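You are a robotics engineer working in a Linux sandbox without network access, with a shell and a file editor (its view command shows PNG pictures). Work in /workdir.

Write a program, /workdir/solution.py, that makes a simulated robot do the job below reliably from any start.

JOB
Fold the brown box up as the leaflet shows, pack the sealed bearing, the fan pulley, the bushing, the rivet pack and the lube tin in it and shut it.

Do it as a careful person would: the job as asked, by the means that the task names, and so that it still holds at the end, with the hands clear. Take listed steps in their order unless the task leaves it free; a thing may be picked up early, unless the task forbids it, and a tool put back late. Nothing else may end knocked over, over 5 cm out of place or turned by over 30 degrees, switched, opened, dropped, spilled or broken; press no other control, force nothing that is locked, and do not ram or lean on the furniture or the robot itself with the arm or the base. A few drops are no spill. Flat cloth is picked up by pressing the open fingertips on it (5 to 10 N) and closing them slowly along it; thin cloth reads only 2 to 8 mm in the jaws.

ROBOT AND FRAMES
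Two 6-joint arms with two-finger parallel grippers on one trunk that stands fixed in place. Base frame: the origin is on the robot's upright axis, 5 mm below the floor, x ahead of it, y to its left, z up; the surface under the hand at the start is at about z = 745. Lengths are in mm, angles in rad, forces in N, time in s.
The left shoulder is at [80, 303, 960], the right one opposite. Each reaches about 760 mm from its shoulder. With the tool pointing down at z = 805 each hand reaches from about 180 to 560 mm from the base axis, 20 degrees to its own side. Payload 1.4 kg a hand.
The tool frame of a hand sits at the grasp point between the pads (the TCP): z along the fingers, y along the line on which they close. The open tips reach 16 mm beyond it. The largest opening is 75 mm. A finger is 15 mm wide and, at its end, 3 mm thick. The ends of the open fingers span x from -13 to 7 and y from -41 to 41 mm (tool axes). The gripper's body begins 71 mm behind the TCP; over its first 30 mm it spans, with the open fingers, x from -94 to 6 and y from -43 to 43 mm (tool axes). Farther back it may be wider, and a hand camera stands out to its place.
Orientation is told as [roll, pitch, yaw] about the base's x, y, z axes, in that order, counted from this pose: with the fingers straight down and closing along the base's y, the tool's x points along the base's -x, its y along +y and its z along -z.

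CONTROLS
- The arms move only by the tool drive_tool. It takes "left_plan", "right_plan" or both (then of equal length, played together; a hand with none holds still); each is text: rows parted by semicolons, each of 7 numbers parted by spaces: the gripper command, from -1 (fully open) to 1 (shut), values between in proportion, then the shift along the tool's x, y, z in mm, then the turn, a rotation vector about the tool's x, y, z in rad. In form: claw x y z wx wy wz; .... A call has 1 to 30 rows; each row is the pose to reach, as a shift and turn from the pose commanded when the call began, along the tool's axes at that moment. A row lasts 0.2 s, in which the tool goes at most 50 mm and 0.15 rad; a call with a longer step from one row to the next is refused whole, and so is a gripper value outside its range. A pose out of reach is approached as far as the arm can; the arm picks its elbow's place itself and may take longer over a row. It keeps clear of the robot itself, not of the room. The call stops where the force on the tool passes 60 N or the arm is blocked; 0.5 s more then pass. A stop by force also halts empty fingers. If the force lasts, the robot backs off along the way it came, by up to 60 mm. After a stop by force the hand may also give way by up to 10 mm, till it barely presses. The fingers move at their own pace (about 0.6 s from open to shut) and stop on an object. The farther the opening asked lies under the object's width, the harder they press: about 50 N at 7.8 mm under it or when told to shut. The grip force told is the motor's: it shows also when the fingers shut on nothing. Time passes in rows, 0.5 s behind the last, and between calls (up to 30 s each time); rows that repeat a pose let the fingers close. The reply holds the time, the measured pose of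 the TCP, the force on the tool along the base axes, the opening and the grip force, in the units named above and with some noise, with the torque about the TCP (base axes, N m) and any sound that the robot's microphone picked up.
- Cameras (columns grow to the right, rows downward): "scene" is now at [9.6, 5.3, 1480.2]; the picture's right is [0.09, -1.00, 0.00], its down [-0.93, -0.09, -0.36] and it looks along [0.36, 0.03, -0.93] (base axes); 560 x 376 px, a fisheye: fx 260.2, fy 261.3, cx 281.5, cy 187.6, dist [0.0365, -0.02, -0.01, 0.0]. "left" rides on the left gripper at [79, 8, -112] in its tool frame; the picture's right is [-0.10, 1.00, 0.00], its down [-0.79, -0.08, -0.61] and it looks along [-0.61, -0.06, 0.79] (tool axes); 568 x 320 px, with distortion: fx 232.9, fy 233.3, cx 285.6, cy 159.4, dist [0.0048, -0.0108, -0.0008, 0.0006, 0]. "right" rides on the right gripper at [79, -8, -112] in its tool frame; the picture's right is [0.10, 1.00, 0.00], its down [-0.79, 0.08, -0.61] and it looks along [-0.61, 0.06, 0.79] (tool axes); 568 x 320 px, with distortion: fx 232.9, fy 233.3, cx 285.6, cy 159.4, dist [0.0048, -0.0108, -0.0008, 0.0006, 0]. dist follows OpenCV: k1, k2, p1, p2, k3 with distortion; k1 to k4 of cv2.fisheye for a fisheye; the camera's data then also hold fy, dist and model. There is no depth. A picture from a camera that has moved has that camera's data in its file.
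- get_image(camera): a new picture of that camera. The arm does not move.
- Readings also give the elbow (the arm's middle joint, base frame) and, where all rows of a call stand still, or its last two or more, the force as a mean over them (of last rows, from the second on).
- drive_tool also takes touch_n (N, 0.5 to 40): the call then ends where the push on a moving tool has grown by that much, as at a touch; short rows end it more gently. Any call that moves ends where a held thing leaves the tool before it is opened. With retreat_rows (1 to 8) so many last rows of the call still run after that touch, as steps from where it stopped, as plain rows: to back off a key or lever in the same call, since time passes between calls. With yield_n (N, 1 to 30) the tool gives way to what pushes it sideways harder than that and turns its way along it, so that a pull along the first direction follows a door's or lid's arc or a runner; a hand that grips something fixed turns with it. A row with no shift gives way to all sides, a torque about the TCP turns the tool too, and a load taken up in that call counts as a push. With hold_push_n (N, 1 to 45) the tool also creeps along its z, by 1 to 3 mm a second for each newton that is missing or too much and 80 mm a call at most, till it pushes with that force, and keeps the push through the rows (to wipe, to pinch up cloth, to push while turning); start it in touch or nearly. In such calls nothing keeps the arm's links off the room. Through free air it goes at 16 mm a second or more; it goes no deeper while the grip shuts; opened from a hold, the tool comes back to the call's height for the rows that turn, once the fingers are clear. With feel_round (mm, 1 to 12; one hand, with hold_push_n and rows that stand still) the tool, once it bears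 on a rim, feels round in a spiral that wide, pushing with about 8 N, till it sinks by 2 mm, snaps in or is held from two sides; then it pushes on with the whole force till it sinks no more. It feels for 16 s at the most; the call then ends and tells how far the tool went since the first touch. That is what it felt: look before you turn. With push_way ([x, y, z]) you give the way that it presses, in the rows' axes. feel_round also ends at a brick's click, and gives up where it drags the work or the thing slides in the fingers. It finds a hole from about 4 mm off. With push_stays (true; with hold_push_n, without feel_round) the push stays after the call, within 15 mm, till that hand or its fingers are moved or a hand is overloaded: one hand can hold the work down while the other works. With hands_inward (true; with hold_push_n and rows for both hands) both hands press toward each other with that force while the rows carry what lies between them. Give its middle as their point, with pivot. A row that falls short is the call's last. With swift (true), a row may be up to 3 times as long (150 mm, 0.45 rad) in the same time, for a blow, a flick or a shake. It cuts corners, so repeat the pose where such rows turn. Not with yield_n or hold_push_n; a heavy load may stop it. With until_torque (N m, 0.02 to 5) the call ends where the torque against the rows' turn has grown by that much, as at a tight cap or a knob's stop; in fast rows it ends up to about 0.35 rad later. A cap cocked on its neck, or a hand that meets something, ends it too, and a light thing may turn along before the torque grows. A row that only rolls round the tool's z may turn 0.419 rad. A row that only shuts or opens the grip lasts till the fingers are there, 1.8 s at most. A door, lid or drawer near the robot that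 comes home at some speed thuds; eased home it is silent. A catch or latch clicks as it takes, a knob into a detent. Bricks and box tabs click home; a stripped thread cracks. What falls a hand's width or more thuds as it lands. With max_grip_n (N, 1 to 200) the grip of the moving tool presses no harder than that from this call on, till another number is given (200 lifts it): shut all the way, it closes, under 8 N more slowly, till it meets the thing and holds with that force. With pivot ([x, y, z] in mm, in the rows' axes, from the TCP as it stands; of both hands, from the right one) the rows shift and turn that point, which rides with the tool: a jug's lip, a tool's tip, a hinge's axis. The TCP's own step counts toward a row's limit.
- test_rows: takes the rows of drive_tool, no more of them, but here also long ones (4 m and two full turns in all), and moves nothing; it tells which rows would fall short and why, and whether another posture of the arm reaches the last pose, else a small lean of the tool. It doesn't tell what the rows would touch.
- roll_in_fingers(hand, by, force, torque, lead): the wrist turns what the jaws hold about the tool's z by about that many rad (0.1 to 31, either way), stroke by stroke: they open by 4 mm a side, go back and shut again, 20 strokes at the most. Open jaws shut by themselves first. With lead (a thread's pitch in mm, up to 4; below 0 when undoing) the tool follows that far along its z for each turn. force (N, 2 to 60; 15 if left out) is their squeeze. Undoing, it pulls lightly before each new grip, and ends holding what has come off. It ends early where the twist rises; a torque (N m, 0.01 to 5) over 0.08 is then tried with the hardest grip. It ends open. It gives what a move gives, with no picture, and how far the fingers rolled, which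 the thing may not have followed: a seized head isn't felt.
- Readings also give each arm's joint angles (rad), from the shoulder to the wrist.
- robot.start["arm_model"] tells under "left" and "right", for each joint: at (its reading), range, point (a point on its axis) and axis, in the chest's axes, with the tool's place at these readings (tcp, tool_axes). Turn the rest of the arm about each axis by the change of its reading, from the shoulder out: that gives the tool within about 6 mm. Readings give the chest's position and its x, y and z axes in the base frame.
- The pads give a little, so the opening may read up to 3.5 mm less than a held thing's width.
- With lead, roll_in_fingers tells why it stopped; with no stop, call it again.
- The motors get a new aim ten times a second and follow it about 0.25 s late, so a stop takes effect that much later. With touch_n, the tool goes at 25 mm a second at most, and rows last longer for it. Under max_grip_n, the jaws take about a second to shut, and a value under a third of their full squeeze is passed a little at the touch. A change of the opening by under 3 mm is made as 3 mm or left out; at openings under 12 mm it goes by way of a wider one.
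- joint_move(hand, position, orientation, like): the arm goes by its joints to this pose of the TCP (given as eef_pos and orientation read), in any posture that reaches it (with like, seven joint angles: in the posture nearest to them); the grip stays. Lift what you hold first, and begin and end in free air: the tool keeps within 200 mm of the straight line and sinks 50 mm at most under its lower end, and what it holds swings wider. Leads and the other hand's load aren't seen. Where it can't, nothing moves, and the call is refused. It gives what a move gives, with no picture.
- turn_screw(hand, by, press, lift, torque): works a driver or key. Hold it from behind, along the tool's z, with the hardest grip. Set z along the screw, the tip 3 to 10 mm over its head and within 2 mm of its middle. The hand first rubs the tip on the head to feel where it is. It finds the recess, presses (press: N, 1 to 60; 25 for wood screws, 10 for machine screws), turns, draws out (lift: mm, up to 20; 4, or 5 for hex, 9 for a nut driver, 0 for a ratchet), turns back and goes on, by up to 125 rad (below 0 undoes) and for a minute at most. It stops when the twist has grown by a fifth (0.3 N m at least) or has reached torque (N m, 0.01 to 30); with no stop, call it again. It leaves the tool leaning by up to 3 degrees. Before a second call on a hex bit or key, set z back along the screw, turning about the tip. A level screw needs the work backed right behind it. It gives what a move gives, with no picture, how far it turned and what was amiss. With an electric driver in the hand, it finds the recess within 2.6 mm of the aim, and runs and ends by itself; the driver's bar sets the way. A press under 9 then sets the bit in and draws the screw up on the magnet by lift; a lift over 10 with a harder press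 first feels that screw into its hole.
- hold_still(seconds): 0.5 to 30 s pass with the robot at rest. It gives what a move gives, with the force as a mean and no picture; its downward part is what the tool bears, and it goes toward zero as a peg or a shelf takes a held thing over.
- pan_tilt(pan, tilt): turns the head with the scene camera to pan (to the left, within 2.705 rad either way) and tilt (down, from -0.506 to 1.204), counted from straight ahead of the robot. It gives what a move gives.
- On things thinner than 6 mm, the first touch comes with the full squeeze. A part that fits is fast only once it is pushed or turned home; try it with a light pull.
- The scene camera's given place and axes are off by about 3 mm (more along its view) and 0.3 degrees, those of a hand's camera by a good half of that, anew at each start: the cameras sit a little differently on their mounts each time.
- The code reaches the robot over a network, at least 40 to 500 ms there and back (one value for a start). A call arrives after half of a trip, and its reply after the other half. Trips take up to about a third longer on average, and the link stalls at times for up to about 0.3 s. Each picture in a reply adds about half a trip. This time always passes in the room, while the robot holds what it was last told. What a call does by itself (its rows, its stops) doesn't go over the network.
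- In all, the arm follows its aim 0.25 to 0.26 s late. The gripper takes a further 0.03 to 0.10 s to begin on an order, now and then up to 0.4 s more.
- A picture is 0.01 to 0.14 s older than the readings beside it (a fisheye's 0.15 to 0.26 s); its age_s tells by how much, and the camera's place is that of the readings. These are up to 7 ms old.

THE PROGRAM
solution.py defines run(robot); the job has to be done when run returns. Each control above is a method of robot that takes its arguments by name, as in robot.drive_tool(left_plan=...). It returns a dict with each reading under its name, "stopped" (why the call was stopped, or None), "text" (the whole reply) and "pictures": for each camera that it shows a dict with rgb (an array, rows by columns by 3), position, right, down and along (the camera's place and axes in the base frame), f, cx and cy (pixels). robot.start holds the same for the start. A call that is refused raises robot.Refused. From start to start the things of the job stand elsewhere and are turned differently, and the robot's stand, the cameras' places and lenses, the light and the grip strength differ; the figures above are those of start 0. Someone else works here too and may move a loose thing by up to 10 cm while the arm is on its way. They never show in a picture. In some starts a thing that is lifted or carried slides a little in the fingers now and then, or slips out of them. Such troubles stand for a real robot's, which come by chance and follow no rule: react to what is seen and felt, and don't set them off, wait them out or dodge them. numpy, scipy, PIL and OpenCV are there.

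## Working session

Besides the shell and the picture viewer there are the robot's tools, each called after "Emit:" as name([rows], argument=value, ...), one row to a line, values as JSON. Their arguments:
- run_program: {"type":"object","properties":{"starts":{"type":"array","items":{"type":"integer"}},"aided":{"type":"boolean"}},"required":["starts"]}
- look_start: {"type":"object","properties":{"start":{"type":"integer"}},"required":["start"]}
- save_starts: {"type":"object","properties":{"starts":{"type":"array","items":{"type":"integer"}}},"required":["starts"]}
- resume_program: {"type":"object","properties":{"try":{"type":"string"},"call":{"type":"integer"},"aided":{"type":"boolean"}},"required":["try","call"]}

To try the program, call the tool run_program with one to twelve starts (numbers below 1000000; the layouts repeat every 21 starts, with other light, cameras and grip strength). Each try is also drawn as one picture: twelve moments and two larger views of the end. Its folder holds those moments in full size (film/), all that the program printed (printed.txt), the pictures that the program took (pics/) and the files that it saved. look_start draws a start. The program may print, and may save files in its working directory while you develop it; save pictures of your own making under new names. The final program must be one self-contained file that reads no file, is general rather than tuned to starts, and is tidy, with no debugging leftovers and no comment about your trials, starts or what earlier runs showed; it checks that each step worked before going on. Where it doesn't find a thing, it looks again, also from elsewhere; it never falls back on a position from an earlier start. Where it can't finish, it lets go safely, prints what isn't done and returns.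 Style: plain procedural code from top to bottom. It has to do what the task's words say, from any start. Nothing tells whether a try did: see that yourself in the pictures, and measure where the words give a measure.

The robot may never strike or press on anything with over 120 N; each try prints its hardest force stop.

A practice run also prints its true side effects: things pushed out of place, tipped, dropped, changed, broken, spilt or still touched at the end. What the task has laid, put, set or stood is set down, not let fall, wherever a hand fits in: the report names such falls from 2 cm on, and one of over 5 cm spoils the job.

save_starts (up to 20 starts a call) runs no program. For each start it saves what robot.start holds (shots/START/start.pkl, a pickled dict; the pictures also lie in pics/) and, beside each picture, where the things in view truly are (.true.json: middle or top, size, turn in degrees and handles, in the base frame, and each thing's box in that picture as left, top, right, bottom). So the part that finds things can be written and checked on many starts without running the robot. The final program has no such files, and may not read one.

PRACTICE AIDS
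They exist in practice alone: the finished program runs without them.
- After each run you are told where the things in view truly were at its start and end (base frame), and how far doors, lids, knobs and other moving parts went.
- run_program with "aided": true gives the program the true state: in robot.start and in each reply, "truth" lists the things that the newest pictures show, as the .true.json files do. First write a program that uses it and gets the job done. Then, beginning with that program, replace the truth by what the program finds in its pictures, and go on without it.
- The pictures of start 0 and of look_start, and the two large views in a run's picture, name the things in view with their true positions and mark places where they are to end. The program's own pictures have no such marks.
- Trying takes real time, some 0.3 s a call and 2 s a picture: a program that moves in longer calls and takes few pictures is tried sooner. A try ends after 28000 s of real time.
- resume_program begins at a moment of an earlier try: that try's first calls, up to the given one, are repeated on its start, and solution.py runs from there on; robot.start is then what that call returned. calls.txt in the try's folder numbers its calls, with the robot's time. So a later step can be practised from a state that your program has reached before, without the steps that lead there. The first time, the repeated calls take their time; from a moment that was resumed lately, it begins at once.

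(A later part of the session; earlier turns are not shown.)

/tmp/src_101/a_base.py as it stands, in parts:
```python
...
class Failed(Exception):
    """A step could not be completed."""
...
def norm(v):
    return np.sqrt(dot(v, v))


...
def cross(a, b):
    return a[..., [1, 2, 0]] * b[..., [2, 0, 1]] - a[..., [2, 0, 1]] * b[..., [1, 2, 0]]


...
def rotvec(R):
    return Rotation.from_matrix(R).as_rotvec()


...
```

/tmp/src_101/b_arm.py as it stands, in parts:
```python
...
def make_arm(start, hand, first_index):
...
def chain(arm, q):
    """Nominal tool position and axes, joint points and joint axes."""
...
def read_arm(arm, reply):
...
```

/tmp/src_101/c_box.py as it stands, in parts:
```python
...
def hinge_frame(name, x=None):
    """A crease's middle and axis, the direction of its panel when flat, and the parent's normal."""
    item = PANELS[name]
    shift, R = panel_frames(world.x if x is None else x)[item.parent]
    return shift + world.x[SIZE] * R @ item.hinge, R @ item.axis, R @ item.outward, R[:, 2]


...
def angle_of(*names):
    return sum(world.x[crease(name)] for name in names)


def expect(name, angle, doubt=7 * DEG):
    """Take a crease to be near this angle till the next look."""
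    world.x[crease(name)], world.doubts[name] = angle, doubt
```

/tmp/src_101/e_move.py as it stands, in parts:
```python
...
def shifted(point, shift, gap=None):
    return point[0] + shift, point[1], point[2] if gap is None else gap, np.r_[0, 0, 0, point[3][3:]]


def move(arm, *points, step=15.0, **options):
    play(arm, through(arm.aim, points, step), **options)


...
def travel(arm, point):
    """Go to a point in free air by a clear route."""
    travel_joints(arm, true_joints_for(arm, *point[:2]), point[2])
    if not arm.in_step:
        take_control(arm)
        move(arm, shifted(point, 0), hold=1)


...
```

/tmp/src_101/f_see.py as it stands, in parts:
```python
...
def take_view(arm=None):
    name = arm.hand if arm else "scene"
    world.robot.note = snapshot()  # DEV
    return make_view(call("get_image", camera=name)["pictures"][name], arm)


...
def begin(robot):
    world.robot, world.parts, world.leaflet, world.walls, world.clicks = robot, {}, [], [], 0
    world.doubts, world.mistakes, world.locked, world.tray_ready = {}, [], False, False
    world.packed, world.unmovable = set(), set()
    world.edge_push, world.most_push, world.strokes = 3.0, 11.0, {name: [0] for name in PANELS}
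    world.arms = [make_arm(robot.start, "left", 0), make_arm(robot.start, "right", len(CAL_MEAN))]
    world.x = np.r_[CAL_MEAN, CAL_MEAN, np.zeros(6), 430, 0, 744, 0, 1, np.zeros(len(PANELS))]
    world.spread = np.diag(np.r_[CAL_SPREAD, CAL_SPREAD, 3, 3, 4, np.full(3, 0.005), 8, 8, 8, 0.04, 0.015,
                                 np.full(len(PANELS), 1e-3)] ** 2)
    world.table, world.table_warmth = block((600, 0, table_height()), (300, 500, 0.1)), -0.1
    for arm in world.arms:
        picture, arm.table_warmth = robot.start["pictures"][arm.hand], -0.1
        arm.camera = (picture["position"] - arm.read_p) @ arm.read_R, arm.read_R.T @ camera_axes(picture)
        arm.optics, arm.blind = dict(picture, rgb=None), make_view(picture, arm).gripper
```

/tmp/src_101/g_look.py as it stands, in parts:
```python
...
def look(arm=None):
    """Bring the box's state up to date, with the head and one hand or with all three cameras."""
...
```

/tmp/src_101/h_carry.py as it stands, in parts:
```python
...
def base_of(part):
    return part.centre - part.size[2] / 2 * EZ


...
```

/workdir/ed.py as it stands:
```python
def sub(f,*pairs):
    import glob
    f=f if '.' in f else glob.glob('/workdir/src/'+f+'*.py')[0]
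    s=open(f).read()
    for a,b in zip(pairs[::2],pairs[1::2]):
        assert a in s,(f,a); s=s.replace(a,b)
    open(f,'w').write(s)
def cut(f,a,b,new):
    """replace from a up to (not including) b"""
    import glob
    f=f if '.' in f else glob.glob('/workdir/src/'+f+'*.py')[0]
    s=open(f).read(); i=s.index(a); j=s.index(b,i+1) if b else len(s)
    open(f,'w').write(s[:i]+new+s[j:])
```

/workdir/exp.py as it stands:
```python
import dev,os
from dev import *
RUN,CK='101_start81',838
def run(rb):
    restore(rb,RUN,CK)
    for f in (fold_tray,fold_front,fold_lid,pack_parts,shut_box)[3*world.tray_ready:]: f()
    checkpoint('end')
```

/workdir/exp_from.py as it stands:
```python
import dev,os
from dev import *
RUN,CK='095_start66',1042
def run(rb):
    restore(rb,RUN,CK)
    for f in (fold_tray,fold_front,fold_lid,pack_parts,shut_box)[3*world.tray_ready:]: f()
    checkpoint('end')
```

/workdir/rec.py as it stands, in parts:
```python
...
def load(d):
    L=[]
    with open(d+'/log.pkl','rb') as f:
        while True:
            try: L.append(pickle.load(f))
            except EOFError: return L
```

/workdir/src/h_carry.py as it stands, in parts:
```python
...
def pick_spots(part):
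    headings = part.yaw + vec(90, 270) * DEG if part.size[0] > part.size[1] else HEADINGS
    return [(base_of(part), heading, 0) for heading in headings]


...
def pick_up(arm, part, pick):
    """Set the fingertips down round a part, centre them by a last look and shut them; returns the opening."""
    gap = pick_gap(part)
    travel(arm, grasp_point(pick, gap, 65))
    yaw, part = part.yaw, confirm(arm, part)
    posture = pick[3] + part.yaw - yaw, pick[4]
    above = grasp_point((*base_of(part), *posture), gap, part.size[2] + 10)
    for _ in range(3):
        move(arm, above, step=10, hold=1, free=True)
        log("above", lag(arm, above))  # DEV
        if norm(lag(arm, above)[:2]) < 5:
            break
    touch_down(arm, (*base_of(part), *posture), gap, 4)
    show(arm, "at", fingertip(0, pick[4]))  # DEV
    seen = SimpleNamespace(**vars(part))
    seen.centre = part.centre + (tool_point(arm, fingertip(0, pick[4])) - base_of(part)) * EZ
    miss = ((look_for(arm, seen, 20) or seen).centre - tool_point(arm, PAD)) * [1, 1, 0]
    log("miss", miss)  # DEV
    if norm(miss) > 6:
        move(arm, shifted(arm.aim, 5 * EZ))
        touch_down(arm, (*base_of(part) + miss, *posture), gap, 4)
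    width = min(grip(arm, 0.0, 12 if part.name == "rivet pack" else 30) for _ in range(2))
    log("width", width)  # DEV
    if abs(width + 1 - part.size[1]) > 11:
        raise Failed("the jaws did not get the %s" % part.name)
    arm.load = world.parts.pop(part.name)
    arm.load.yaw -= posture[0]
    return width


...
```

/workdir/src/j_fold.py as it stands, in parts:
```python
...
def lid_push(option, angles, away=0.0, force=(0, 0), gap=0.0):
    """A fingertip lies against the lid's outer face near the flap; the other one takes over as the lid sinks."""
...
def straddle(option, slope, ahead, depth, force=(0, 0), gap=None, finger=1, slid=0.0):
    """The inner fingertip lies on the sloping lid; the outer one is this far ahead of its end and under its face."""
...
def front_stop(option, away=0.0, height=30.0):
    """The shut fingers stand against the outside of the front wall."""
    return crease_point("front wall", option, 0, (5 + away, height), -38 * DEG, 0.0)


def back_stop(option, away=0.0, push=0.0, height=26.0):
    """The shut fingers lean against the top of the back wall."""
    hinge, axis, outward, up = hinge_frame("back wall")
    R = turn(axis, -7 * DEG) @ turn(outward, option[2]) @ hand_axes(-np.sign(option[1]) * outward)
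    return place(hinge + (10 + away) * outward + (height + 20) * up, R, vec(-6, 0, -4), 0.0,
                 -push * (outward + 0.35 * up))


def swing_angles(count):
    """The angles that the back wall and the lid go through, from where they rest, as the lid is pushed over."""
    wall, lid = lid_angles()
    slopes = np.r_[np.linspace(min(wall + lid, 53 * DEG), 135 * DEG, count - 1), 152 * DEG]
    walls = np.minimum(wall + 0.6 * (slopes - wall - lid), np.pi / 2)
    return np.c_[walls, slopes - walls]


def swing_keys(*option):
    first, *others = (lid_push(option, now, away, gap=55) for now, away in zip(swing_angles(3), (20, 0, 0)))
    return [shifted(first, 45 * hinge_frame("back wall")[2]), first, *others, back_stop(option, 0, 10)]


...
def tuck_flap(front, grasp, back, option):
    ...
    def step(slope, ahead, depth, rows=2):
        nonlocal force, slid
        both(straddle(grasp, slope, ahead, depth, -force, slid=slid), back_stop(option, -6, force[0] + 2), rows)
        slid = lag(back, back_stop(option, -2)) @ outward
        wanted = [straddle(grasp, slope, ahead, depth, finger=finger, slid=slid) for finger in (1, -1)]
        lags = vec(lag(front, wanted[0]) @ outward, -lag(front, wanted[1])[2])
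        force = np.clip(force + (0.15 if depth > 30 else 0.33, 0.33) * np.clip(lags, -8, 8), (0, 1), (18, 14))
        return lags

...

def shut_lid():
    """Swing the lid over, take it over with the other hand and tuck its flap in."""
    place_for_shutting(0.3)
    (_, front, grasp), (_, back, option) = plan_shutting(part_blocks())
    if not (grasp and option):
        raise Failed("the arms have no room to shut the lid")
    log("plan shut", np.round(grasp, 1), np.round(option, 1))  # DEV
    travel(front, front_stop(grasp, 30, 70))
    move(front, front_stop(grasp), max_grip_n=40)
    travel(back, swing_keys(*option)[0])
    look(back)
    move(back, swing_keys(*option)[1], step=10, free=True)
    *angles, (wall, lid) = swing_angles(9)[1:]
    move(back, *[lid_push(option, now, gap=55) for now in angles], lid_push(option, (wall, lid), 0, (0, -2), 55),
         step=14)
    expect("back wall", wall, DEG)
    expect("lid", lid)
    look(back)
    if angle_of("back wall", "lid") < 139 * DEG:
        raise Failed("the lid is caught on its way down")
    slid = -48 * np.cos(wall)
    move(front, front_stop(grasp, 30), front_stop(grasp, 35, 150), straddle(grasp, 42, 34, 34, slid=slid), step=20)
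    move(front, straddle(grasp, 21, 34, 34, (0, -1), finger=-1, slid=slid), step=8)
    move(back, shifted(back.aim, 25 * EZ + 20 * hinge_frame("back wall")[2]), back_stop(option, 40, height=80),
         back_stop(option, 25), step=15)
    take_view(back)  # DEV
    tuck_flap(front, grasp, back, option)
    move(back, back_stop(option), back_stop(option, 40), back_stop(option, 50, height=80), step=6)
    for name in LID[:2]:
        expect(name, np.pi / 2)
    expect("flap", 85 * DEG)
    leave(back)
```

```bash
cd /workdir && sed -n 250,275p src/f_see.py; grep -n "def undump" -A14 dev.py;  cat > /tmp/e.py <<'E'
from ed import *
sub('h_carry','''    return [(base_of(part), heading, 0) for heading in headings]
''','''    return [(base_of(part), heading, 0.6 * sum(np.cos(heading - miss) > 0.9 for miss in world.misses[part.name]))
            for heading in headings]
''','''        raise Failed("the jaws did not get the %s" % part.name)''','''        world.misses[part.name].append(pick[3])
        raise Failed("the jaws did not get the %s" % part.name)''')
sub('f_see','''    world.edge_push, world.most_push,''','''    world.misses = {name: [] for name in PARTS}
    world.edge_push, world.most_push,''')
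E
./py /tmp/e.py; sed "s/^RUN,CK=.*/RUN,CK='095_start67',947/" exp_from.py > exp.py
```

```text
def correct(slope, surprise, noise):
    """One Kalman step."""
    gain = world.spread @ slope.T @ np.linalg.inv(slope @ world.spread @ slope.T + noise ** 2 * np.eye(len(slope)))
    world.x = world.x + gain @ surprise
    world.spread = world.spread - gain @ slope @ world.spread


def begin(robot):
    world.robot, world.parts, world.leaflet, world.walls, world.clicks = robot, {}, [], [], 0
    world.doubts, world.mistakes, world.locked, world.tray_ready = {}, [], False, False
    world.packed, world.unmovable = set(), set()
    world.edge_push, world.most_push, world.strokes = 3.0, 11.0, {name: [0] for name in PANELS}
    world.arms = [make_arm(robot.start, "left", 0), make_arm(robot.start, "right", len(CAL_MEAN))]
    world.x = np.r_[CAL_MEAN, CAL_MEAN, np.zeros(6), 430, 0, 744, 0, 1, np.zeros(len(PANELS))]
    world.spread = np.diag(np.r_[CAL_SPREAD, CAL_SPREAD, 3, 3, 4, np.full(3, 0.005), 8, 8, 8, 0.04, 0.015,
                                 np.full(len(PANELS), 1e-3)] ** 2)
    world.table, world.table_warmth = block((600, 0, table_height()), (300, 500, 0.1)), -0.1
    for arm in world.arms:
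        picture, arm.table_warmth = robot.start["pictures"][arm.hand], -0.1
        arm.camera = (picture["position"] - arm.read_p) @ arm.read_R, arm.read_R.T @ camera_axes(picture)
        arm.optics, arm.blind = dict(picture, rgb=None), make_view(picture, arm).gripper


32:def undump(b): world.strokes={n:[0] for n in PANELS}; vars(world).setdefault('edge_push',3.); vars(world).setdefault('most_push',11.); vars(world).setdefault('locked',False); vars(world).update(pickle.loads(zlib.decompress(b) if b[0]==0x78 else b))
33-def checkpoint(what):
34-    if LOGF: open(f'ck_{world.robot.n}.pkl','wb').write(dump())
35-    out('##',world.robot.n,what,'t%d'%world.robot.t)
36-def restore(rb,run,n):
37-    undump(open(glob.glob(f'{D}/runs/{run}*/ck_{n}.pkl')[0],'rb').read()); world.robot=rb; rb.n=n
38-def snapshot(): return {'world':dump()}
39-def overlay(view,k=2):
40-    im=cv2.resize(view.picture['rgb'][...,::-1],None,fx=k,fy=k,interpolation=cv2.INTER_CUBIC)
41-    cs,_=cv2.findContours(cv2.resize(np.uint8(view.hidden>0),None,fx=k,fy=k),cv2.RETR_LIST,cv2.CHAIN_APPROX_NONE); cv2.drawContours(im,cs,-1,(255,0,255),1)
42-    e=getattr(view,'edges',None) or visible_edges(view,world.x,camera_pose(view,world.x)); off=getattr(view,'offset',np.zeros(len(e.panel)))
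43-    for p,o,b in zip(e.pixels,off,e.beyond):
44-        cv2.circle(im,tuple(np.int32(((p+.5)*k-.5)*16)),12,(0,255,0) if abs(o)<1.2 else (0,0,255) if np.isfinite(o) else (255,255,0) if b>=0 else (0,255,255),-1,cv2.LINE_AA,4)
45-    return im[::-1,::-1].copy() if view.arm else im
46-def sheet(ims,n=2,f='v/a.png'):
```

Emit:
resume_program(try="095_start67", call=947, aided=true)

```text
start 67: the program ran to its end; ended at 2564 s after 147 calls; force stops 0; side effects: none; picture: runs/104_start67/film.png
truly, at the start (base frame, mm): brown box middle [460.0, -89.0, 745.0], turned 140.0 degrees; sealed bearing middle [485.0, -551.0, 752.0], turned -164.0 degrees; brown box inside top [459.0, -90.0, 746.0], turned 140.0 degrees; fan pulley middle [478.0, -659.0, 755.0], turned 87.0 degrees; bushing middle [379.0, -568.0, 752.0], turned 168.0 degrees; rivet pack middle [430.0, 173.0, 754.0], turned -62.0 degrees; lube tin middle [714.0, 34.0, 753.0], turned 6.0 degrees; brown box right front ear middle [439.0, 82.0, 745.0], turned to -0.0 degrees (shut 90.0, open 0.0); brown box lid flap middle [248.0, -344.0, 745.0], turned to 0.0 degrees (shut 90.0, open 0.0); brown box right side middle [364.0, -9.0, 745.0], turned to 0.0 degrees (shut 90.0, open 0.0); brown box left lid wing middle [402.0, -339.0, 745.0], turned to 0.0 degrees (shut 90.0, open 0.0)
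truly, at the end (base frame, mm): brown box middle [484.0, 37.0, 745.0], turned -170.0 degrees; sealed bearing middle [456.0, -13.0, 755.0], turned -50.0 degrees; brown box inside top [485.0, 35.0, 746.0], turned -170.0 degrees; fan pulley middle [421.0, 48.0, 758.0], turned -162.0 degrees; bushing middle [477.0, 29.0, 755.0], turned -88.0 degrees; rivet pack middle [523.0, 11.0, 757.0], turned -125.0 degrees; lube tin middle [500.0, 83.0, 756.0], turned -71.0 degrees; brown box right lid wing middle [410.0, -97.0, 868.0], turned to 89.8 degrees (shut 90.0, open 0.0); brown box wall top middle [468.0, 124.0, 794.0], turned to 78.6 degrees (shut 90.0, open 0.0); brown box front wall middle [468.0, 127.0, 769.0], turned to 89.5 degrees (shut 90.0, open 0.0); brown box inner wall middle [469.0, 120.0, 771.0], turned to 100.4 degrees (shut 90.0, open 0.0); brown box right side middle [385.0, 19.0, 769.0], turned to 91.6 degrees (shut 90.0, open 0.0); brown box lid flap middle [508.0, -94.0, 964.0], turned to 46.3 degrees (shut 90.0, open 0.0); brown box right back ear middle [428.0, -64.0, 768.0], turned to 89.1 degrees (shut 90.0, open 0.0); brown box lid middle [509.0, -97.0, 863.0], turned to 42.6 degrees (shut 90.0, open 0.0)
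truly, parts that move: brown box right front ear turns from 90 (shut) to 0 (open) degrees: -0 at the start, -12.3 to 136.4 on the way, 89.7 at the end; brown box lid flap turns from 90 (shut) to 0 (open) degrees: 0 at the start, 0 to 93.4 on the way, 46.3 at the end; brown box right side turns from 90 (shut) to 0 (open) degrees: 0 at the start, 0 to 140.4 on the way, 91.6 at the end; brown box left lid wing turns from 90 (shut) to 0 (open) degrees: 0 at the start, 0 to 154 on the way, 89.9 at the end; brown box lid turns from 90 (shut) to 0 (open) degrees: -0 at the start, -0.6 to 83 on the way, 42.6 at the end; brown box right lid wing turns from 90 (shut) to 0 (open) degrees: 0 at the start, 0 to 154.5 on the way, 89.8 at the end; brown box back wall turns from 90 (shut) to 0 (open) degrees: -0 at the start, -2.1 to 90.6 on the way, 41.5 at the end; brown box right back ear turns from 90 (shut) to 0 (open) degrees: 0 at the start, -12.3 to 153.8 on the way, 89.1 at the end
shut the lid: a move was cut short: stopped in row 1 (left hand): the arm was blocked (hand on something outside); the commanded pose is now the measured one
shut the lid: the lid is caught on its way down
shut the lid: the lid is caught on its way down
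shut the lid: the lid is caught on its way down
shut the lid: the lid is caught on its way down
shut the lid: the lid is caught on its way down
EXC Failed('could not shut the lid') ['run:6', 'shut_box:89', 'achieve:34']
```

```bash
cd /workdir; cat runs/104_start67/log.txt | cut -c1-130 | sed -n 4,44p
```

```text
L956 0.95 Rbe90 B91 Lid62 Rw88(92)
 [0. 2.] f -108,93 -51,100 F 1,-2 | b -3,100,48 F 3,3 | slid 0 B90 Fl54 Lid70
 [0. 1.] f -97,89 -40,96 F -3,1 | b -2,101,48 F 3,1 | slid 0 B90 Fl54 Lid70
 [1.5 1. ] f -86,87 -30,94 F -4,2 | b -2,101,48 F 5,1 | slid 0 B91 Fl63 Lid72
 [2.7 1. ] f -76,86 -19,94 F -6,1 | b -3,100,49 F 6,2 | slid 0 B91 Fl55 Lid77
 [2.7 1.4] f -77,77 -20,85 F -3,3 | b -3,100,49 F 7,3 | slid 0 B91 Fl55 Lid80
 [4.5 1. ] f -78,78 -20,85 F -4,1 | b -3,100,49 F 9,3 | slid 0 B91 Fl55 Lid79
 [6.5 1. ] f -79,78 -22,86 F -11,1 | b -3,101,49 F 10,3 | slid 0 B90 Fl55 Lid79
CUT stopped in row 1 (left hand): the arm was blocked (hand on something outside); the commanded pose is now the measured one
TROUBLE a move was cut short: stopped in row 1 (left hand): the arm was blocked (hand on something outside); the commanded pose is
L980 0.94 Rbe87 B48(51) Lid53(48) Fl130(54) Lw102 @424,6,200
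## 980 shut the lid t2304
plan shut [0. 1. 0.5] [20. 1. 0.4]
L985 0.96 Lbe93
L989 0.85 Rbe87(113) B77 Lid54(59) Lw102(90) @430,22,199
TROUBLE the lid is caught on its way down
L998 0.92 Rbe87 B45(49) Lid53(48) Fl120(53) Lw93 @440,9,193
## 998 shut the lid t2346
plan shut [0. 1. 0.3] [0. 1.6 0.4]
L1007 0.84 Rbe87(101) B77(72) Lid53(59) @464,26,206 err4,-3,2,1
TROUBLE the lid is caught on its way down
L1016 0.95 Rbe87 B46 Lid49(46) Fl128(53) @478,16,210 err1,2,2,1
## 1016 shut the lid t2387
slide [440. 40. 193.]
choose slide the box l ['left side',1.0,0.0,0.0,1.0,0.5] 0.84
L1019 0.82 B45(48)
L1028 0.95 @450,34,198
plan shut [0. 1. 0.3] [0. 1. 0.4]
L1037 0.72 Rbe87(94) B79(72) Lid50(59) @464,46,203 err3,-5,2,0
TROUBLE the lid is caught on its way down
L1046 0.96 Rbe87 B48 Lid52(48) Fl53 Rw91 @478,38,203 err3,1,2,0
## 1046 shut the lid t2453
slide [440. 40. 193.]
choose slide the box l ['left side',1.0,0.0,0.0,1.0,0.7] 0.75
L1049 0.86 B47(51)
L1058 0.95 @450,39,196
plan shut [0. 1. 0.3] [0. 1. 0.4]
L1067 0.87 Rbe87(93) B70(76) Lid67(60) @458,50,196
TROUBLE the lid is caught on its way down
L1076 0.95 Rbe94(89) B49 Lid52(48) Fl44 Lw90 @468,36,197
## 1076 shut the lid t2519
```

```bash
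cd /workdir && cat > /tmp/e.py <<'E'
from ed import *
sub('j_fold','(0, 1), (18, 14))','(0, 1), (7, 12))')
E
./py /tmp/e.py; grep -n "def strain" -A12 src/*.py
```

```text
src/b_arm.py:85:def strain(arm, q, push):
src/b_arm.py-86-    """How near a push comes to the command lead at which the robot takes the arm for blocked."""
src/b_arm.py-87-    lead = push / STIFFNESS
src/b_arm.py-88-    return np.maximum(np.abs(lead).max(-1) / 0.29, norm(chain(arm, q + lead)[0] - chain(arm, q)[0]) / 160)
src/b_arm.py-89-
src/b_arm.py-90-
src/b_arm.py-91-def joint_error(cal, torque):
src/b_arm.py-92-    """True minus read joint angles."""
src/b_arm.py-93-    return cal[..., ZERO] + cal[..., FLEX] * torque + cal[..., LASH] * np.tanh(torque / LASH_TORQUE)
src/b_arm.py-94-
src/b_arm.py-95-
src/b_arm.py-96-def true_chain(arm, q, cal=None):
src/b_arm.py-97-    """Tool position, tool axes and joint points in the room, for true joint angles."""
```

Emit:
resume_program(try="095_start67", call=947, aided=true)

```text
start 67: the program ran to its end; ended at 2585 s after 159 calls; force stops 0; side effects: none; picture: runs/105_start67/film.png
truly, at the start (base frame, mm): brown box middle [460.0, -89.0, 745.0], turned 140.0 degrees; sealed bearing middle [485.0, -551.0, 752.0], turned -164.0 degrees; brown box inside top [459.0, -90.0, 746.0], turned 140.0 degrees; fan pulley middle [478.0, -659.0, 755.0], turned 87.0 degrees; bushing middle [379.0, -568.0, 752.0], turned 168.0 degrees; rivet pack middle [430.0, 173.0, 754.0], turned -62.0 degrees; lube tin middle [714.0, 34.0, 753.0], turned 6.0 degrees; brown box right front ear middle [439.0, 82.0, 745.0], turned to -0.0 degrees (shut 90.0, open 0.0); brown box lid flap middle [248.0, -344.0, 745.0], turned to 0.0 degrees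 (shut 90.0, open 0.0); brown box right side middle [364.0, -9.0, 745.0], turned to 0.0 degrees (shut 90.0, open 0.0); brown box left lid wing middle [402.0, -339.0, 745.0], turned to 0.0 degrees (shut 90.0, open 0.0)
truly, at the end (base frame, mm): brown box middle [481.0, 49.0, 745.0], turned -150.0 degrees; sealed bearing middle [457.0, -1.0, 755.0], turned -32.0 degrees; brown box inside top [482.0, 48.0, 746.0], turned -150.0 degrees; fan pulley middle [423.0, 41.0, 758.0], turned -144.0 degrees; bushing middle [488.0, 36.0, 755.0], turned -67.0 degrees; rivet pack middle [533.0, 35.0, 757.0], turned -106.0 degrees; lube tin middle [491.0, 96.0, 756.0], turned -54.0 degrees; brown box wall top middle [437.0, 126.0, 794.0], turned to 78.5 degrees (shut 90.0, open 0.0); brown box front wall middle [436.0, 129.0, 769.0], turned to 89.5 degrees (shut 90.0, open 0.0); brown box inner wall middle [439.0, 123.0, 771.0], turned to 100.5 degrees (shut 90.0, open 0.0); brown box right lid wing middle [445.0, -82.0, 868.0], turned to 92.0 degrees (shut 90.0, open 0.0); brown box right side middle [393.0, -1.0, 769.0], turned to 91.6 degrees (shut 90.0, open 0.0); brown box right back ear middle [461.0, -64.0, 768.0], turned to 89.1 degrees (shut 90.0, open 0.0)
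truly, parts that move: brown box right front ear turns from 90 (shut) to 0 (open) degrees: -0 at the start, -0 to -0 on the way, -0 at the end; brown box lid flap turns from 90 (shut) to 0 (open) degrees: 0 at the start, 0 to 62.9 on the way, 50.4 at the end; brown box right side turns from 90 (shut) to 0 (open) degrees: 0 at the start, 0 to 91.7 on the way, 91.6 at the end; brown box left lid wing turns from 90 (shut) to 0 (open) degrees: 0 at the start, 0 to 91.5 on the way, 89.5 at the end; brown box right lid wing turns from 90 (shut) to 0 (open) degrees: 91.9 at the start, 88.6 to 96 on the way, 92 at the end; brown box wall top turns from 90 (shut) to 0 (open) degrees: 79.3 at the start, 78.5 to 79.3 on the way, 78.5 at the end; brown box right back ear turns from 90 (shut) to 0 (open) degrees: 89 at the start, 88.1 to 130.6 on the way, 89.1 at the end; brown box front wall turns from 90 (shut) to 0 (open) degrees: 89.5 at the start, 89.5 to 90.5 on the way, 89.5 at the end
shut the lid: a move was cut short: stopped in row 2 (left hand): the arm was blocked (hand on something outside); the commanded pose is now the measured one
shut the lid: the lid is caught on its way down
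shut the lid: the lid is caught on its way down
shut the lid: the lid is caught on its way down
shut the lid: the lid is caught on its way down
shut the lid: the lid is caught on its way down
EXC Failed('could not shut the lid') ['run:6', 'shut_box:89', 'achieve:34']
```

```bash
cd /workdir; cat runs/105_start67/log.txt | cut -c1-130 | sed -n 4,40p
```

```text
L956 0.92 B90 Lid63
 [0. 2.] f -109,94 -52,101 F 1,-2 | b -4,101,48 F 3,3 | slid 0 B90 Fl54 Lid70
 [0. 1.] f -96,89 -39,96 F -3,1 | b -4,101,48 F 3,1 | slid 0 B90 Fl54 Lid70
 [1.6 1. ] f -84,87 -27,95 F -5,0 | b -3,102,48 F 5,1 | slid 0 B91 Fl63 Lid73
 [2.2 1. ] f -75,86 -18,94 F -5,0 | b -4,101,49 F 6,8 | slid 0 B91 Fl55 Lid77
 [2.1 1.5] f -76,78 -19,85 F -3,2 | b -4,101,49 F 6,6 | slid 0 B91 Fl55 Lid79
 [3.7 1. ] f -77,77 -20,85 F -2,1 | b -4,101,49 F 8,6 | slid 0 B91 Fl55 Lid80
 [5.6 1. ] f -78,78 -20,86 F -11,-0 | b -4,102,49 F 10,5 | slid 0 B91 Fl55 Lid79
CUT stopped in row 2 (left hand): the arm was blocked (hand on something outside); the commanded pose is now the measured one
TROUBLE a move was cut short: stopped in row 2 (left hand): the arm was blocked (hand on something outside); the commanded pose is
L980 0.92 Lbe91 Rbe87 B46(51) Lid54(48) Fl128(54) Lw90 @422,7,200
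## 980 shut the lid t2304
plan shut [0. 1. 0.3] [20. 1. 0.4]
L985 0.97 Lbe91
L989 0.84 Rbe87(112) B77 Lid56(59) @429,21,197
TROUBLE the lid is caught on its way down
L998 0.93 Rbe80(89) B45(49) Lid53(48) Fl45(49) @442,4,191
## 998 shut the lid t2344
plan shut [0. 1. 0.3] [0. 1.6 0.4]
L1007 0.87 Rbe80(100) B77(71) Lid52(59) @464,19,205 err2,-6,2,0
TROUBLE the lid is caught on its way down
L1016 0.96 Lbe94 Rbe78(89) B42 Lid50(45) Fl48 Rw92 @478,10,206 err2,2,2,0
## 1016 shut the lid t2383
slide [440. 40. 193.]
choose slide the box l ['right side',1.0,0.0,0.0,-1.0,0.5] 0.84
L1019 0.92 B41(46)
L1028 0.93 @450,34,193
plan shut [0. 1. 0.3] [0. 1.6 0.4]
L1037 0.86 Rbe78(110) B78(71) Lid52(59) @472,49,205 err3,-5,2,0
TROUBLE the lid is caught on its way down
L1046 0.96 Rbe78(89) B41 Lid49 Lw87 @479,48,209 err2,0,2,0
## 1046 shut the lid t2450
slide [440. 40. 193.]
choose slide the box l ['right side',1.0,0.0,0.0,-1.0,0.3] 0.93
L1049 0.90 B41(45) Lid49(45)
L1058 0.95 @448,44,195
plan shut [0. 1. 0.3] [0. 1.6 0.4]
```

```bash
cd /workdir; cat rec.py | head -40; cat stub.py | head -40; grep -n "STIFFNESS =\|FRICTION =" src/*.py; grep -c "blocked" runs/*/log.txt | grep -v ":0" | tr '\n' ' '
```

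```text
import pickle,time
class Rec:
    def __init__(s,robot):
        s.r=robot; s.start=robot.start; s.Refused=robot.Refused; s.f=open('log.pkl','wb'); s.note={}; s.n=0; s.t=0
        pickle.dump(('start',{},robot.start,{}),s.f)
    def __getattr__(s,name):
        fn=getattr(s.r,name)
        def g(**k):
            t=time.time(); r=fn(**k); s.n+=1; s.t=r.get('time',s.t)
            pickle.dump((name,k,r,dict(s.note,wall=time.time()-t,n=s.n)),s.f); s.f.flush(); s.note={}
            return r
        return g
def load(d):
    L=[]
    with open(d+'/log.pkl','rb') as f:
        while True:
            try: L.append(pickle.load(f))
            except EOFError: return L
import sys,traceback
sys.path.insert(0,'/workdir')
import rec, exp, dev
def run(robot):
    dev.LOGF=open('log.txt','w')
    try: exp.run(rec.Rec(robot))
    except Exception as e:
        t=('EXC',repr(e),[f'{f.name}:{f.lineno}' for f in traceback.extract_tb(e.__traceback__)[1:]]); print(*t); dev.out(*t)
src/b_arm.py:8:STIFFNESS = vec(80, 80, 80, 10, 10, 10)                 # N m per rad of command lead
src/b_arm.py:9:FRICTION = vec(7, 5, 9, 13, 17, 12) * 1e-3              # lead that sets an unloaded joint moving
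src/b_arm.py:10:LOAD_FRICTION = vec(2, 2.4, 2.2, 12, 12, 12) * 1e-3     # more lead per N m of load
runs/049_start45/log.txt:1 runs/066_start33/log.txt:1 runs/067_start37/log.txt:2 runs/093_start48/log.txt:2 runs/093_start61/log.txt:2 runs/095_start67/log.txt:6 runs/095_start69/log.txt:2 runs/104_start67/log.txt:2 runs/105_start67/log.txt:2 
```

```bash
cd /workdir && cat > /tmp/t.py <<'E'
import rec,sys,numpy as np
from dev import *
import dev
np.set_printoptions(precision=2,suppress=True,linewidth=200)
for run in sys.argv[1:]:
    L=rec.load('runs/'+run)
    st=[l[2] for l in L if 'arm_model' in l[2]]
    if st: arms=[make_arm(st[0],'left',0),make_arm(st[0],'right',0)]
    for i,(name,k,r,n) in enumerate(L):
        if 'blocked' in str(r.get('stopped')):
            print(run,r['stopped'][:60])
            a=arms['right' in r['stopped'][:40]]
            for j in (i-2,i-1):
                rr=L[j][2]
                if 'left_eef_pos' not in rr: continue
                read_arm(a,rr); p,R,points,axes=chain(a,a.q)
                tq=1e-3*cross(axes,p-points)@rr[a.hand+'_contact_force']+axes@rr[a.hand+'_wrist_torque']
                c=a.q-tq/STIFFNESS; pc,Rc=chain(a,c)[:2]
                print('  before lead',c-a.q,'pos %.0f rot %.2f'%(norm(pc-p),norm(rotvec(R.T@Rc))),rr[a.hand+'_contact_force'])
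            rows=np.array([[float(v) for v in row.split()] for row in k[a.hand+'_plan'].split(';')])
            m=int(re.search(r'row (\d+)',r['stopped'])[1]); w=rows[m-1]
            print('  at stop pos %.0f rot %.2f'%(norm(pc+Rc@w[1:4]-p),norm(rotvec(R.T@Rc@rot(w[4:])))),'row',w,len(rows),'dt',r['time']-rr['time'])
E
./py /tmp/t.py 093_start48 093_start61 095_start69 095_start67 105_start67
```

```text
093_start48 stopped in row 5 (left hand): the arm was blocked (hand on s
  before lead [ 0.01  0.   -0.01 -0.08 -0.02  0.01] pos 25 rot 0.09 [-2.0, 3.8, 1.4]
  before lead [ 0.02 -0.   -0.02 -0.1  -0.06  0.02] pos 39 rot 0.14 [-1.4, 6.0, 1.3]
  at stop pos 63 rot 0.15 row [  1.     4.55 -29.47   2.7    0.02   0.    -0.02] 5 dt 1.7000000000002728
093_start61 stopped in row 10 (right hand): the arm was blocked (hand on
  before lead [ 0.    0.17  0.08 -0.11  0.01  0.  ] pos 99 rot 0.15 [1.6, 0.0, 33.1]
  before lead [-0.    0.17  0.08 -0.14  0.01 -0.01] pos 93 rot 0.10 [-0.8, -0.3, 33.3]
  at stop pos 168 rot 0.22 row [  0.11  46.48 105.56   2.15   0.16   0.11  -0.08] 10 dt 3.3999999999999773
095_start69 stopped in row 3 (left hand): the arm was blocked (hand on s
  before lead [ 0.01 -0.   -0.02 -0.12 -0.03  0.02] pos 40 rot 0.15 [-2.9, 5.8, 1.9]
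  before lead [ 0.01  0.   -0.02 -0.12 -0.03  0.02] pos 37 rot 0.14 [-3.0, 5.6, 2.5]
  at stop pos 39 rot 0.13 row [ 1.   -7.09  8.8  -0.15 -0.07 -0.02 -0.01] 3 dt 1.400000000000091
095_start67 stopped in row 2 (left hand): the arm was blocked (hand on s
  before lead [ 0.02 -0.01 -0.04 -0.22 -0.09  0.06] pos 81 rot 0.31 [-4.3, 8.8, 1.2]
  before lead [ 0.02 -0.01 -0.04 -0.2  -0.09  0.05] pos 76 rot 0.29 [-3.6, 8.6, 0.8]
  at stop pos 95 rot 0.36 row [ -0.55  -3.82 -18.86  -2.97   0.06  -0.01  -0.03] 2 dt 1.2000000000002728
095_start67 stopped in row 2 (left hand): the arm was blocked (hand on s
  before lead [ 0.03  0.   -0.03 -0.19 -0.14  0.06] pos 71 rot 0.28 [-2.6, 9.6, 3.6]
  before lead [ 0.03 -0.01 -0.03 -0.18 -0.11  0.05] pos 70 rot 0.26 [-2.7, 8.2, 1.6]
  at stop pos 69 rot 0.22 row [-0.72 39.68 24.39 38.07 -0.03  0.03  0.05] 10 dt 1.099999999999909
095_start67 stopped in row 1 (left hand): the arm was blocked (hand on s
  before lead [ 0.08  0.05 -0.03 -0.31 -0.25  0.1 ] pos 112 rot 0.43 [-8.6, 23.4, 14.4]
  before lead [ 0.08  0.04 -0.03 -0.29 -0.24  0.09] pos 107 rot 0.41 [-7.6, 22.7, 13.5]
  at stop pos 125 rot 0.54 row [ -0.55   9.02 -15.45   5.17   0.13   0.01  -0.04] 4 dt 1.099999999999909
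105_start67 stopped in row 2 (left hand): the arm was blocked (hand on s
  before lead [ 0.01  0.   -0.   -0.03 -0.05  0.02] pos 17 rot 0.07 [0.9, 2.3, 0.7]
  before lead [ 0.03 -0.02 -0.05 -0.25 -0.09  0.06] pos 94 rot 0.35 [-4.2, 9.9, -0.3]
  at stop pos 94 rot 0.34 row [-0.55 12.62  0.55 16.79  0.    0.02 -0.  ] 2 dt 1.2999999999997272
```

```bash
cd /workdir && cat > /tmp/e.py <<'E'
from ed import *
sub('j_fold','''        return any(all(step(20, ahead, 28) < (2.5, 15)) for _ in range(4)) \\
            and any(step(slope, ahead, 27)[1] < 3 and slope < 10 for slope in (16, 12, 9, 9, 9, 9))
''','''        try:
            return any(all(step(20, ahead, 28) < (2.5, 15)) for _ in range(4)) \\
                and any(step(slope, ahead, 27)[1] < 3 and slope < 10 for slope in (16, 12, 9, 9, 9, 9))
        except Failed:                          # the robot stops an arm that pushes in vain
            return False
''')
s=open('src/j_fold.py').read()
a=s.index("    travel(back, swing_keys(*option)[0])"); b=s.index("    take_view(back)  # DEV")
s=s[:a]+'''    shut_before = angle_of("lid") > 35 * DEG
    (push_back_wall if shut_before else swing_lid)(back, option)
    slid, over = -48 * np.cos(angle_of("back wall")), max(192 - angle_of("back wall", "lid") / DEG, 42)
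    move(front, front_stop(grasp, 30), front_stop(grasp, 35, 3.6 * over), straddle(grasp, over, 34, 34, slid=slid),
         step=20)
    move(front, straddle(grasp, 21, 34, 34, (0, -1), finger=-1, slid=slid), step=8)
    if not shut_before:
        move(back, shifted(back.aim, 25 * EZ + 20 * hinge_frame("back wall")[2]), back_stop(option, 40, height=80),
             back_stop(option, 25), step=15)
'''+s[b:]
s=s.replace('''def shut_lid():''','''def swing_lid(arm, option):
    """Push the lid over from behind; that brings the back wall upright first."""
    travel(arm, swing_keys(*option)[0])
    look(arm)
    move(arm, swing_keys(*option)[1], step=10, free=True)
    *angles, (wall, lid) = swing_angles(9)[1:]
    move(arm, *[lid_push(option, now, gap=55) for now in angles], lid_push(option, (wall, lid), 0, (0, -2), 55),
         step=14)
    expect("back wall", wall, DEG)
    expect("lid", lid)
    look(arm)
    if angle_of("back wall", "lid") < 139 * DEG:
        raise Failed("the lid is caught on its way down")


def push_back_wall(arm, option):
    """Push the back wall upright, so that the wings of a lid that is bent already get past the back ears."""
    travel(arm, back_stop(option, 90, height=70))
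    look(arm)
    move(arm, back_stop(option, 70), back_stop(option, -4, 2), step=8, hold=2)
    expect("back wall", 87 * DEG, 2 * DEG)
    look(arm)


def shut_lid():''')
open('src/j_fold.py','w').write(s)
E
./py /tmp/e.py; sed "s/^RUN,CK=.*/RUN,CK='105_start67',980/" exp_from.py > exp.py; head -3 runs/105_start67/calls.txt | cut -c1-200
```

```text
1 1.0 s joint_move
2 2.2 s joint_move
3 4.3 s drive_tool
```

```bash
cd /workdir && sed "s/^RUN,CK=.*/RUN,CK='095_start67',947/" exp_from.py > exp.py
```

```text
(no output)
```

Emit:
resume_program(try="095_start67", call=947, aided=true)

```text
start 67: the program ran to its end; ended at 2664 s after 200 calls; force stops 0; side effects: none; picture: runs/106_start67/film.png
truly, at the start (base frame, mm): brown box middle [460.0, -89.0, 745.0], turned 140.0 degrees; sealed bearing middle [485.0, -551.0, 752.0], turned -164.0 degrees; brown box inside top [459.0, -90.0, 746.0], turned 140.0 degrees; fan pulley middle [478.0, -659.0, 755.0], turned 87.0 degrees; bushing middle [379.0, -568.0, 752.0], turned 168.0 degrees; rivet pack middle [430.0, 173.0, 754.0], turned -62.0 degrees; lube tin middle [714.0, 34.0, 753.0], turned 6.0 degrees; brown box right front ear middle [439.0, 82.0, 745.0], turned to -0.0 degrees (shut 90.0, open 0.0); brown box lid flap middle [248.0, -344.0, 745.0], turned to 0.0 degrees (shut 90.0, open 0.0); brown box right side middle [364.0, -9.0, 745.0], turned to 0.0 degrees (shut 90.0, open 0.0); brown box left lid wing middle [402.0, -339.0, 745.0], turned to 0.0 degrees (shut 90.0, open 0.0)
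truly, at the end (base frame, mm): brown box middle [425.0, 133.0, 745.0], turned -169.0 degrees; sealed bearing middle [393.0, 75.0, 755.0], turned -45.0 degrees; brown box inside top [426.0, 131.0, 746.0], turned -169.0 degrees; fan pulley middle [367.0, 145.0, 758.0], turned -156.0 degrees; bushing middle [421.0, 124.0, 755.0], turned -91.0 degrees; rivet pack middle [466.0, 98.0, 757.0], turned -128.0 degrees; lube tin middle [450.0, 173.0, 756.0], turned -75.0 degrees; brown box wall top middle [409.0, 220.0, 794.0], turned to 79.1 degrees (shut 90.0, open 0.0); brown box front wall middle [408.0, 223.0, 769.0], turned to 89.5 degrees (shut 90.0, open 0.0); brown box inner wall middle [410.0, 216.0, 771.0], turned to 99.9 degrees (shut 90.0, open 0.0); brown box right side middle [325.0, 114.0, 769.0], turned to 89.1 degrees (shut 90.0, open 0.0); brown box lid flap middle [432.0, 95.0, 944.0], turned to 69.8 degrees (shut 90.0, open 0.0); brown box right lid wing middle [343.0, 45.0, 860.0], turned to 88.1 degrees (shut 90.0, open 0.0); brown box lid middle [442.0, 45.0, 864.0], turned to 58.0 degrees (shut 90.0, open 0.0); brown box right back ear middle [368.0, 31.0, 769.0], turned to 88.1 degrees (shut 90.0, open 0.0); brown box left side middle [525.0, 152.0, 769.0], turned to 89.1 degrees (shut 90.0, open 0.0)
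truly, parts that move: brown box right front ear turns from 90 (shut) to 0 (open) degrees: -0 at the start, -0 to -0 on the way, -0 at the end; brown box lid flap turns from 90 (shut) to 0 (open) degrees: 0 at the start, 0 to 127.3 on the way, 69.8 at the end; brown box right side turns from 90 (shut) to 0 (open) degrees: 0 at the start, 0 to 89.2 on the way, 89.1 at the end; brown box left lid wing turns from 90 (shut) to 0 (open) degrees: 0 at the start, 0 to 91.5 on the way, 88 at the end; brown box right lid wing turns from 90 (shut) to 0 (open) degrees: 91.9 at the start, 88.1 to 91.9 on the way, 88.1 at the end; brown box wall top turns from 90 (shut) to 0 (open) degrees: 79.3 at the start, 79.1 to 79.3 on the way, 79.1 at the end; brown box right back ear turns from 90 (shut) to 0 (open) degrees: 89 at the start, 88.1 to 92.5 on the way, 88.1 at the end; brown box front wall turns from 90 (shut) to 0 (open) degrees: 89.5 at the start, 89.4 to 89.5 on the way, 89.5 at the end
shut the lid: the flap does not go in
shut the lid: the flap does not go in
EXC Failed('the box does not look as it should') ['run:6', 'shut_box:89', 'achieve:32', 'take_stock:318', 'look:173']
```

```bash
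cd /workdir; cat runs/106_start67/log.txt | cut -c1-130 | sed -n 8,60p
```

```text
 [1.6 1.5] f -76,84 -19,92 F -4,1 | b -7,101,50 F 5,3 | slid 0 B91 Fl55 Lid77
 [1.7 1.5] f -76,77 -19,85 F -3,3 | b -7,101,50 F 6,2 | slid 0 B91 Fl55 Lid80
 [3.4 1. ] f -78,79 -20,86 F -5,-0 | b -6,101,50 F 7,4 | slid 0 B91 Fl55 Lid79
 [5.4 1. ] f -78,79 -20,86 F -11,2 | b -6,101,49 F 8,1 | slid 0 B91 Fl55 Lid79
CUT row 2 (row 2: the arm would meet the other arm; short by 7.0 mm and 0.017 rad)
 [7. 1.] f -79,78 -21,85 F -12,2 | b -6,101,50 F 12,4 | slid 0 B91 Fl55 Lid79
 [0. 1.] f -107,87 -37,96 F 4,0 | b -5,102,48 F -1,2 | slid 4 B90 Fl54 Lid70
 [0. 1.] f -106,81 -32,92 F 1,2 | b -6,104,47 F -0,1 | slid 4 B90 Fl54 Lid72
 [1.2 1. ] f -97,76 -23,87 F -5,0 | b -5,103,46 F 1,0 | slid 4 B88 Fl62 Lid74
 [2.3 1. ] f -74,84 -6,95 F -3,1 | b -3,103,46 F 1,1 | slid 4 B88 Fl55 Lid80
 [1.3 2.1] f -72,84 -16,92 F -3,1 | b -5,103,47 F 0,1 | slid 4 B87 Fl54 Lid81
 [1.1 2. ] f -73,76 -17,84 F -0,2 | b -6,103,47 F -0,1 | slid 4 B87 Fl54 Lid84
 [2.8 1. ] f -75,75 -18,82 F -0,0 | b -5,104,47 F 3,1 | slid 4 B87 Fl54 Lid84
 [4.9 1. ] f -75,76 -17,83 F -5,0 | b -5,104,47 F 6,1 | slid 4 B87 Fl54 Lid84
 [7. 1.] f -75,75 -18,83 F -7,1 | b -5,104,47 F 8,3 | slid 4 B87 Fl54 Lid84
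 [0. 1.] f -109,87 -38,96 F 3,0 | b -8,104,47 F -0,1 | slid 4 B88 Fl54 Lid72
TROUBLE the flap does not go in
L989 0.92 B48(51) Lid54(50) Fl123(54) Lw89 Rw85(92) @415,18,201
## 989 shut the lid t2318
plan shut [0. 1. 0.3] [0. 1. 0.4]
L994 0.92 Lbe93
L997 0.82 B88
CUT row 23 (row 23: the arm would meet the other arm; short by 11.0 mm and 0.017 rad)
CUT row 1 (row 1: joint 4 at its end (1 is at the shoulder); short by 7.0 mm and 0.035 rad)
 [0. 2.] f -168,110 -111,103 F 1,-1 | b 1,103,44 F 1,0 | slid 3 B90 Fl54 Lid56
 [0. 1.6] f -155,98 -97,93 F -3,1 | b 2,107,43 F 1,0 | slid 3 B85 Fl65 Lid60
 [2.6 1. ] f -135,96 -77,93 F -5,1 | b 2,108,44 F 4,1 | slid 3 B84 Fl92 Lid57
 [5.3 1. ] f -110,100 -53,100 F -10,5 | b 2,108,44 F 9,0 | slid 4 B84 Fl114 Lid50
 [7. 3.6] f -95,94 -39,98 F -11,14 | b 4,116,43 F 9,-2 | slid 4 B75 Fl119 Lid58
 [7. 6.2] f -87,97 -30,102 F -13,11 | b 3,117,43 F 13,-2 | slid 3 B73 Fl122 Lid58
 [7. 8.9] f -36,77 21,84 F -1,2 | b 1,110,45 F 3,-0 | slid 32 B81 Fl127 Lid22
 [4.4 7.3] f -72,72 -15,78 F 2,0 | b 2,138,43 F -1,-1 | slid 60 B55 Lid43
 [7. 6.2] f -57,70 -1,83 F 3,-0 | b 6,128,45 F 1,2 | slid 60 B55 Lid47
 [7. 8.8] f -80,57 -24,70 F 3,-0 | b 10,131,42 F 0,-0 | slid 60 B55 Lid47
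 [7. 9.8] f -82,52 -22,56 F -3,0 | b 8,130,43 F 0,-1 | slid 60 B54 Lid48
 [7. 9.8] f -153,56 -84,31 F -3,1 | b 7,123,45 F 4,4 | slid 60 B62 Lid50
 [7. 9.8] f -153,56 -85,31 F -2,1 | b 5,124,43 F 1,1 | slid 60 B58 Lid53
 [7. 9.8] f -129,65 -60,43 F -2,-1 | b 2,127,43 F 0,-1 | slid 60 B57 Lid54
 [7. 9.8] f -112,122 -42,102 F -1,-2 | b 1,127,43 F 0,-1 | slid 60 B57 Fl70 Lid54
L1025 0.84 B32(52) Lid72(50) Fl86(70) @398,77,197
## 1025 shut the lid t2399
slide [465. 80. 193.]
choose slide the box l ['left side',1.0,0.0,0.0,1.0,0.7] 0.75
L1037 0.86 Ls89 @450,75,192
plan shut [0. 1. 0.3] [0. 1.6 0.4]
POOR 0.68
L1042 0.90 Lbe100(92) Rbe93(89) B45(51) Lid56(50) Fl101 Lw85(91)
L1045 0.82 B88
CUT row 22 (row 22: the arm would meet the other arm; short by 7.0 mm and 0.07 rad)
 [0. 2.] f -110,90 -53,100 F 0,-1 | b -4,101,46 F 2,0 | slid 2 B90 Fl70 Lid70
 [0. 1.] f -98,84 -42,95 F -2,0 | b -4,102,46 F 2,1 | slid 2 B90 Fl70 Lid71
 [2.1 1. ] f -85,83 -29,95 F -4,1 | b -3,100,46 F 2,0 | slid 2 B90 Fl82 Lid70
 [2.5 1. ] f -77,81 -21,93 F -4,1 | b -3,100,46 F 1,0 | slid 2 B90 Fl99 Lid70
```

```bash
cd /workdir && cat > /tmp/t.py <<'E'
import rec,sys,numpy as np
L=rec.load('runs/106_start67')
for name,k,r,n in L:
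    if 998<=n.get('n',0)<=1004:
        print(n['n'],name,[ (a,len(b.split(';')),b.split(';')[-1]) for a,b in k.items() if a=='left_plan'],r.get('left_eef_pos'),r.get('left_orientation'),r.get('left_joint angles'),r.get('time'),[(a,r[a]) for a in r if 'reach' in a], r['stopped'])
E
./py /tmp/t.py | cut -c1-560; sed -n 61,80p runs/106_start67/log.txt | cut -c1-120
```

```text
998 drive_tool [('left_plan', 23, '-0.88667 -23.99119 -155.73914 -14.23210 -0.88687 0.06187 0.31538')] [413.9, 19.0, 927.4] [0.204, -0.365, 0.227] [0.744, 0.838, 0.0, 0.843, 1.428, 1.984, 1.002] 2346.5 [('left hand out of reach, approached as far as the arm can', 'row 23 (row 23: the arm would meet the other arm; short by 11.0 mm and 0.017 rad)')] None
999 hold_still [] [413.2, 20.3, 927.7] [0.209, -0.363, 0.227] [0.744, 0.838, 0.0, 0.843, 1.435, 1.988, 1.004] 2348.4 [] None
1000 drive_tool [('left_plan', 13, '-0.88667 58.76813 109.97562 55.79694 0.21691 0.09797 -0.02570')] [401.8, 31.8, 927.1] [0.276, -0.33, 0.204] [0.745, 0.841, 0.0, 0.85, 1.496, 1.997, 1.004] 2349.6 [('left hand out of reach, approached as far as the arm can', 'row 1 (row 1: joint 4 at its end (1 is at the shoulder); short by 7.0 mm and 0.035 rad)')] None
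1001 get_image [] None None None None [] None
1002 drive_tool [('left_plan', 10, '-0.54667 33.52115 72.56247 63.67375 0.29014 0.01828 -0.07738')] [347.8, 128.8, 870.0] [0.05, -0.286, 0.267] [0.564, 0.284, 0.0, 1.929, 0.771, 1.815, 0.819] 2353.3 [] None
1003 drive_tool [('left_plan', 2, '-0.54667 15.98770 -27.98283 20.07154 0.04846 0.03441 -0.01708')] [349.3, 114.6, 858.1] [0.021, -0.278, 0.272] [0.583, 0.321, 0.0, 1.93, 0.721, 1.792, 0.84] 2354.7 [] None
1004 drive_tool [('left_plan', 2, '-0.54667 -3.86358 -22.50797 2.44503 0.02302 -0.02677 -0.01310')] [356.2, 95.8, 857.6] [-0.005, -0.292, 0.277] [0.614, 0.358, 0.0, 1.883, 0.71, 1.792, 0.869] 2356.1 [] None
 [2.6 1.1] f -72,77 -16,90 F -3,3 | b -3,100,46 F 2,1 | slid 2 B90 Fl108 Lid71
 [2.5 1.4] f -76,65 -21,80 F 1,0 | b -3,100,46 F 3,0 | slid 2 B90 Fl106 Lid75
 [3.2 1.1] f -76,55 -22,74 F 0,-1 | b -3,100,46 F 4,1 | slid 2 B90 Fl109 Lid78
 [3.4 1.5] f -73,44 -20,67 F -2,2 | b -3,100,46 F 4,-0 | slid 2 B90 Fl112 Lid81
 [2.5 1.2] f -75,40 -16,56 F -6,5 | b -3,100,46 F 4,-0 | slid 2 B90 Fl109 Lid86
 [2.5 1.2] f -74,43 -1,51 F -6,10 | b -3,104,42 F 8,2 | slid 2 B87 Fl101 Lid92
 [2.5 1.2] f -72,44 0,52 F -7,16 | b -3,104,41 F 3,2 | slid 2 B87 Fl100 Lid92
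 [2.5 1.2] f -71,44 1,51 F -7,20 | b -3,104,41 F 4,4 | slid 2 B87 Fl100 Lid92
 [2.5 1.2] f -72,44 1,51 F -6,20 | b -3,107,38 F -1,-0 | slid 1 B87 Fl100 Lid92
 [2.5 1.2] f -74,44 -1,50 F -4,5 | b -3,107,40 F -1,-1 | slid 0 B87 Fl100 Lid92
 [2.5 1.2] f -61,63 12,62 F 0,-5 | b -6,141,15 F -1,-1 | slid 34 B87 Fl107 Lid92
L1072 0.94 B41 Lid71(58) Fl38(70) Rw86 @441,98,193
## 1072 shut the lid t2508
plan shut [0. 1. 0.2] [0. 1. 0.2]
L1077 0.79 Lbe100(88) B41(53) @441,103,191 err2,8,2,-1
L1080 0.85 B73(90) @437,103,191 err-2,8,2,-1
CUT row 21 (row 21: the arm would meet the other arm; short by 8.0 mm and 0.07 rad)
 [0. 2.] f -113,88 -57,99 F 2,-1 | b -1,106,44 F 2,-1 | slid 0 B90 Fl70 Lid71
 [0. 1.] f -92,83 -35,95 F -2,-0 | b -1,105,44 F 1,-1 | slid 0 B90 Fl70 Lid70
 [1.3 1. ] f -82,82 -26,94 F -4,1 | b -0,105,44 F 2,-2 | slid 0 B90 Fl78 Lid69
```

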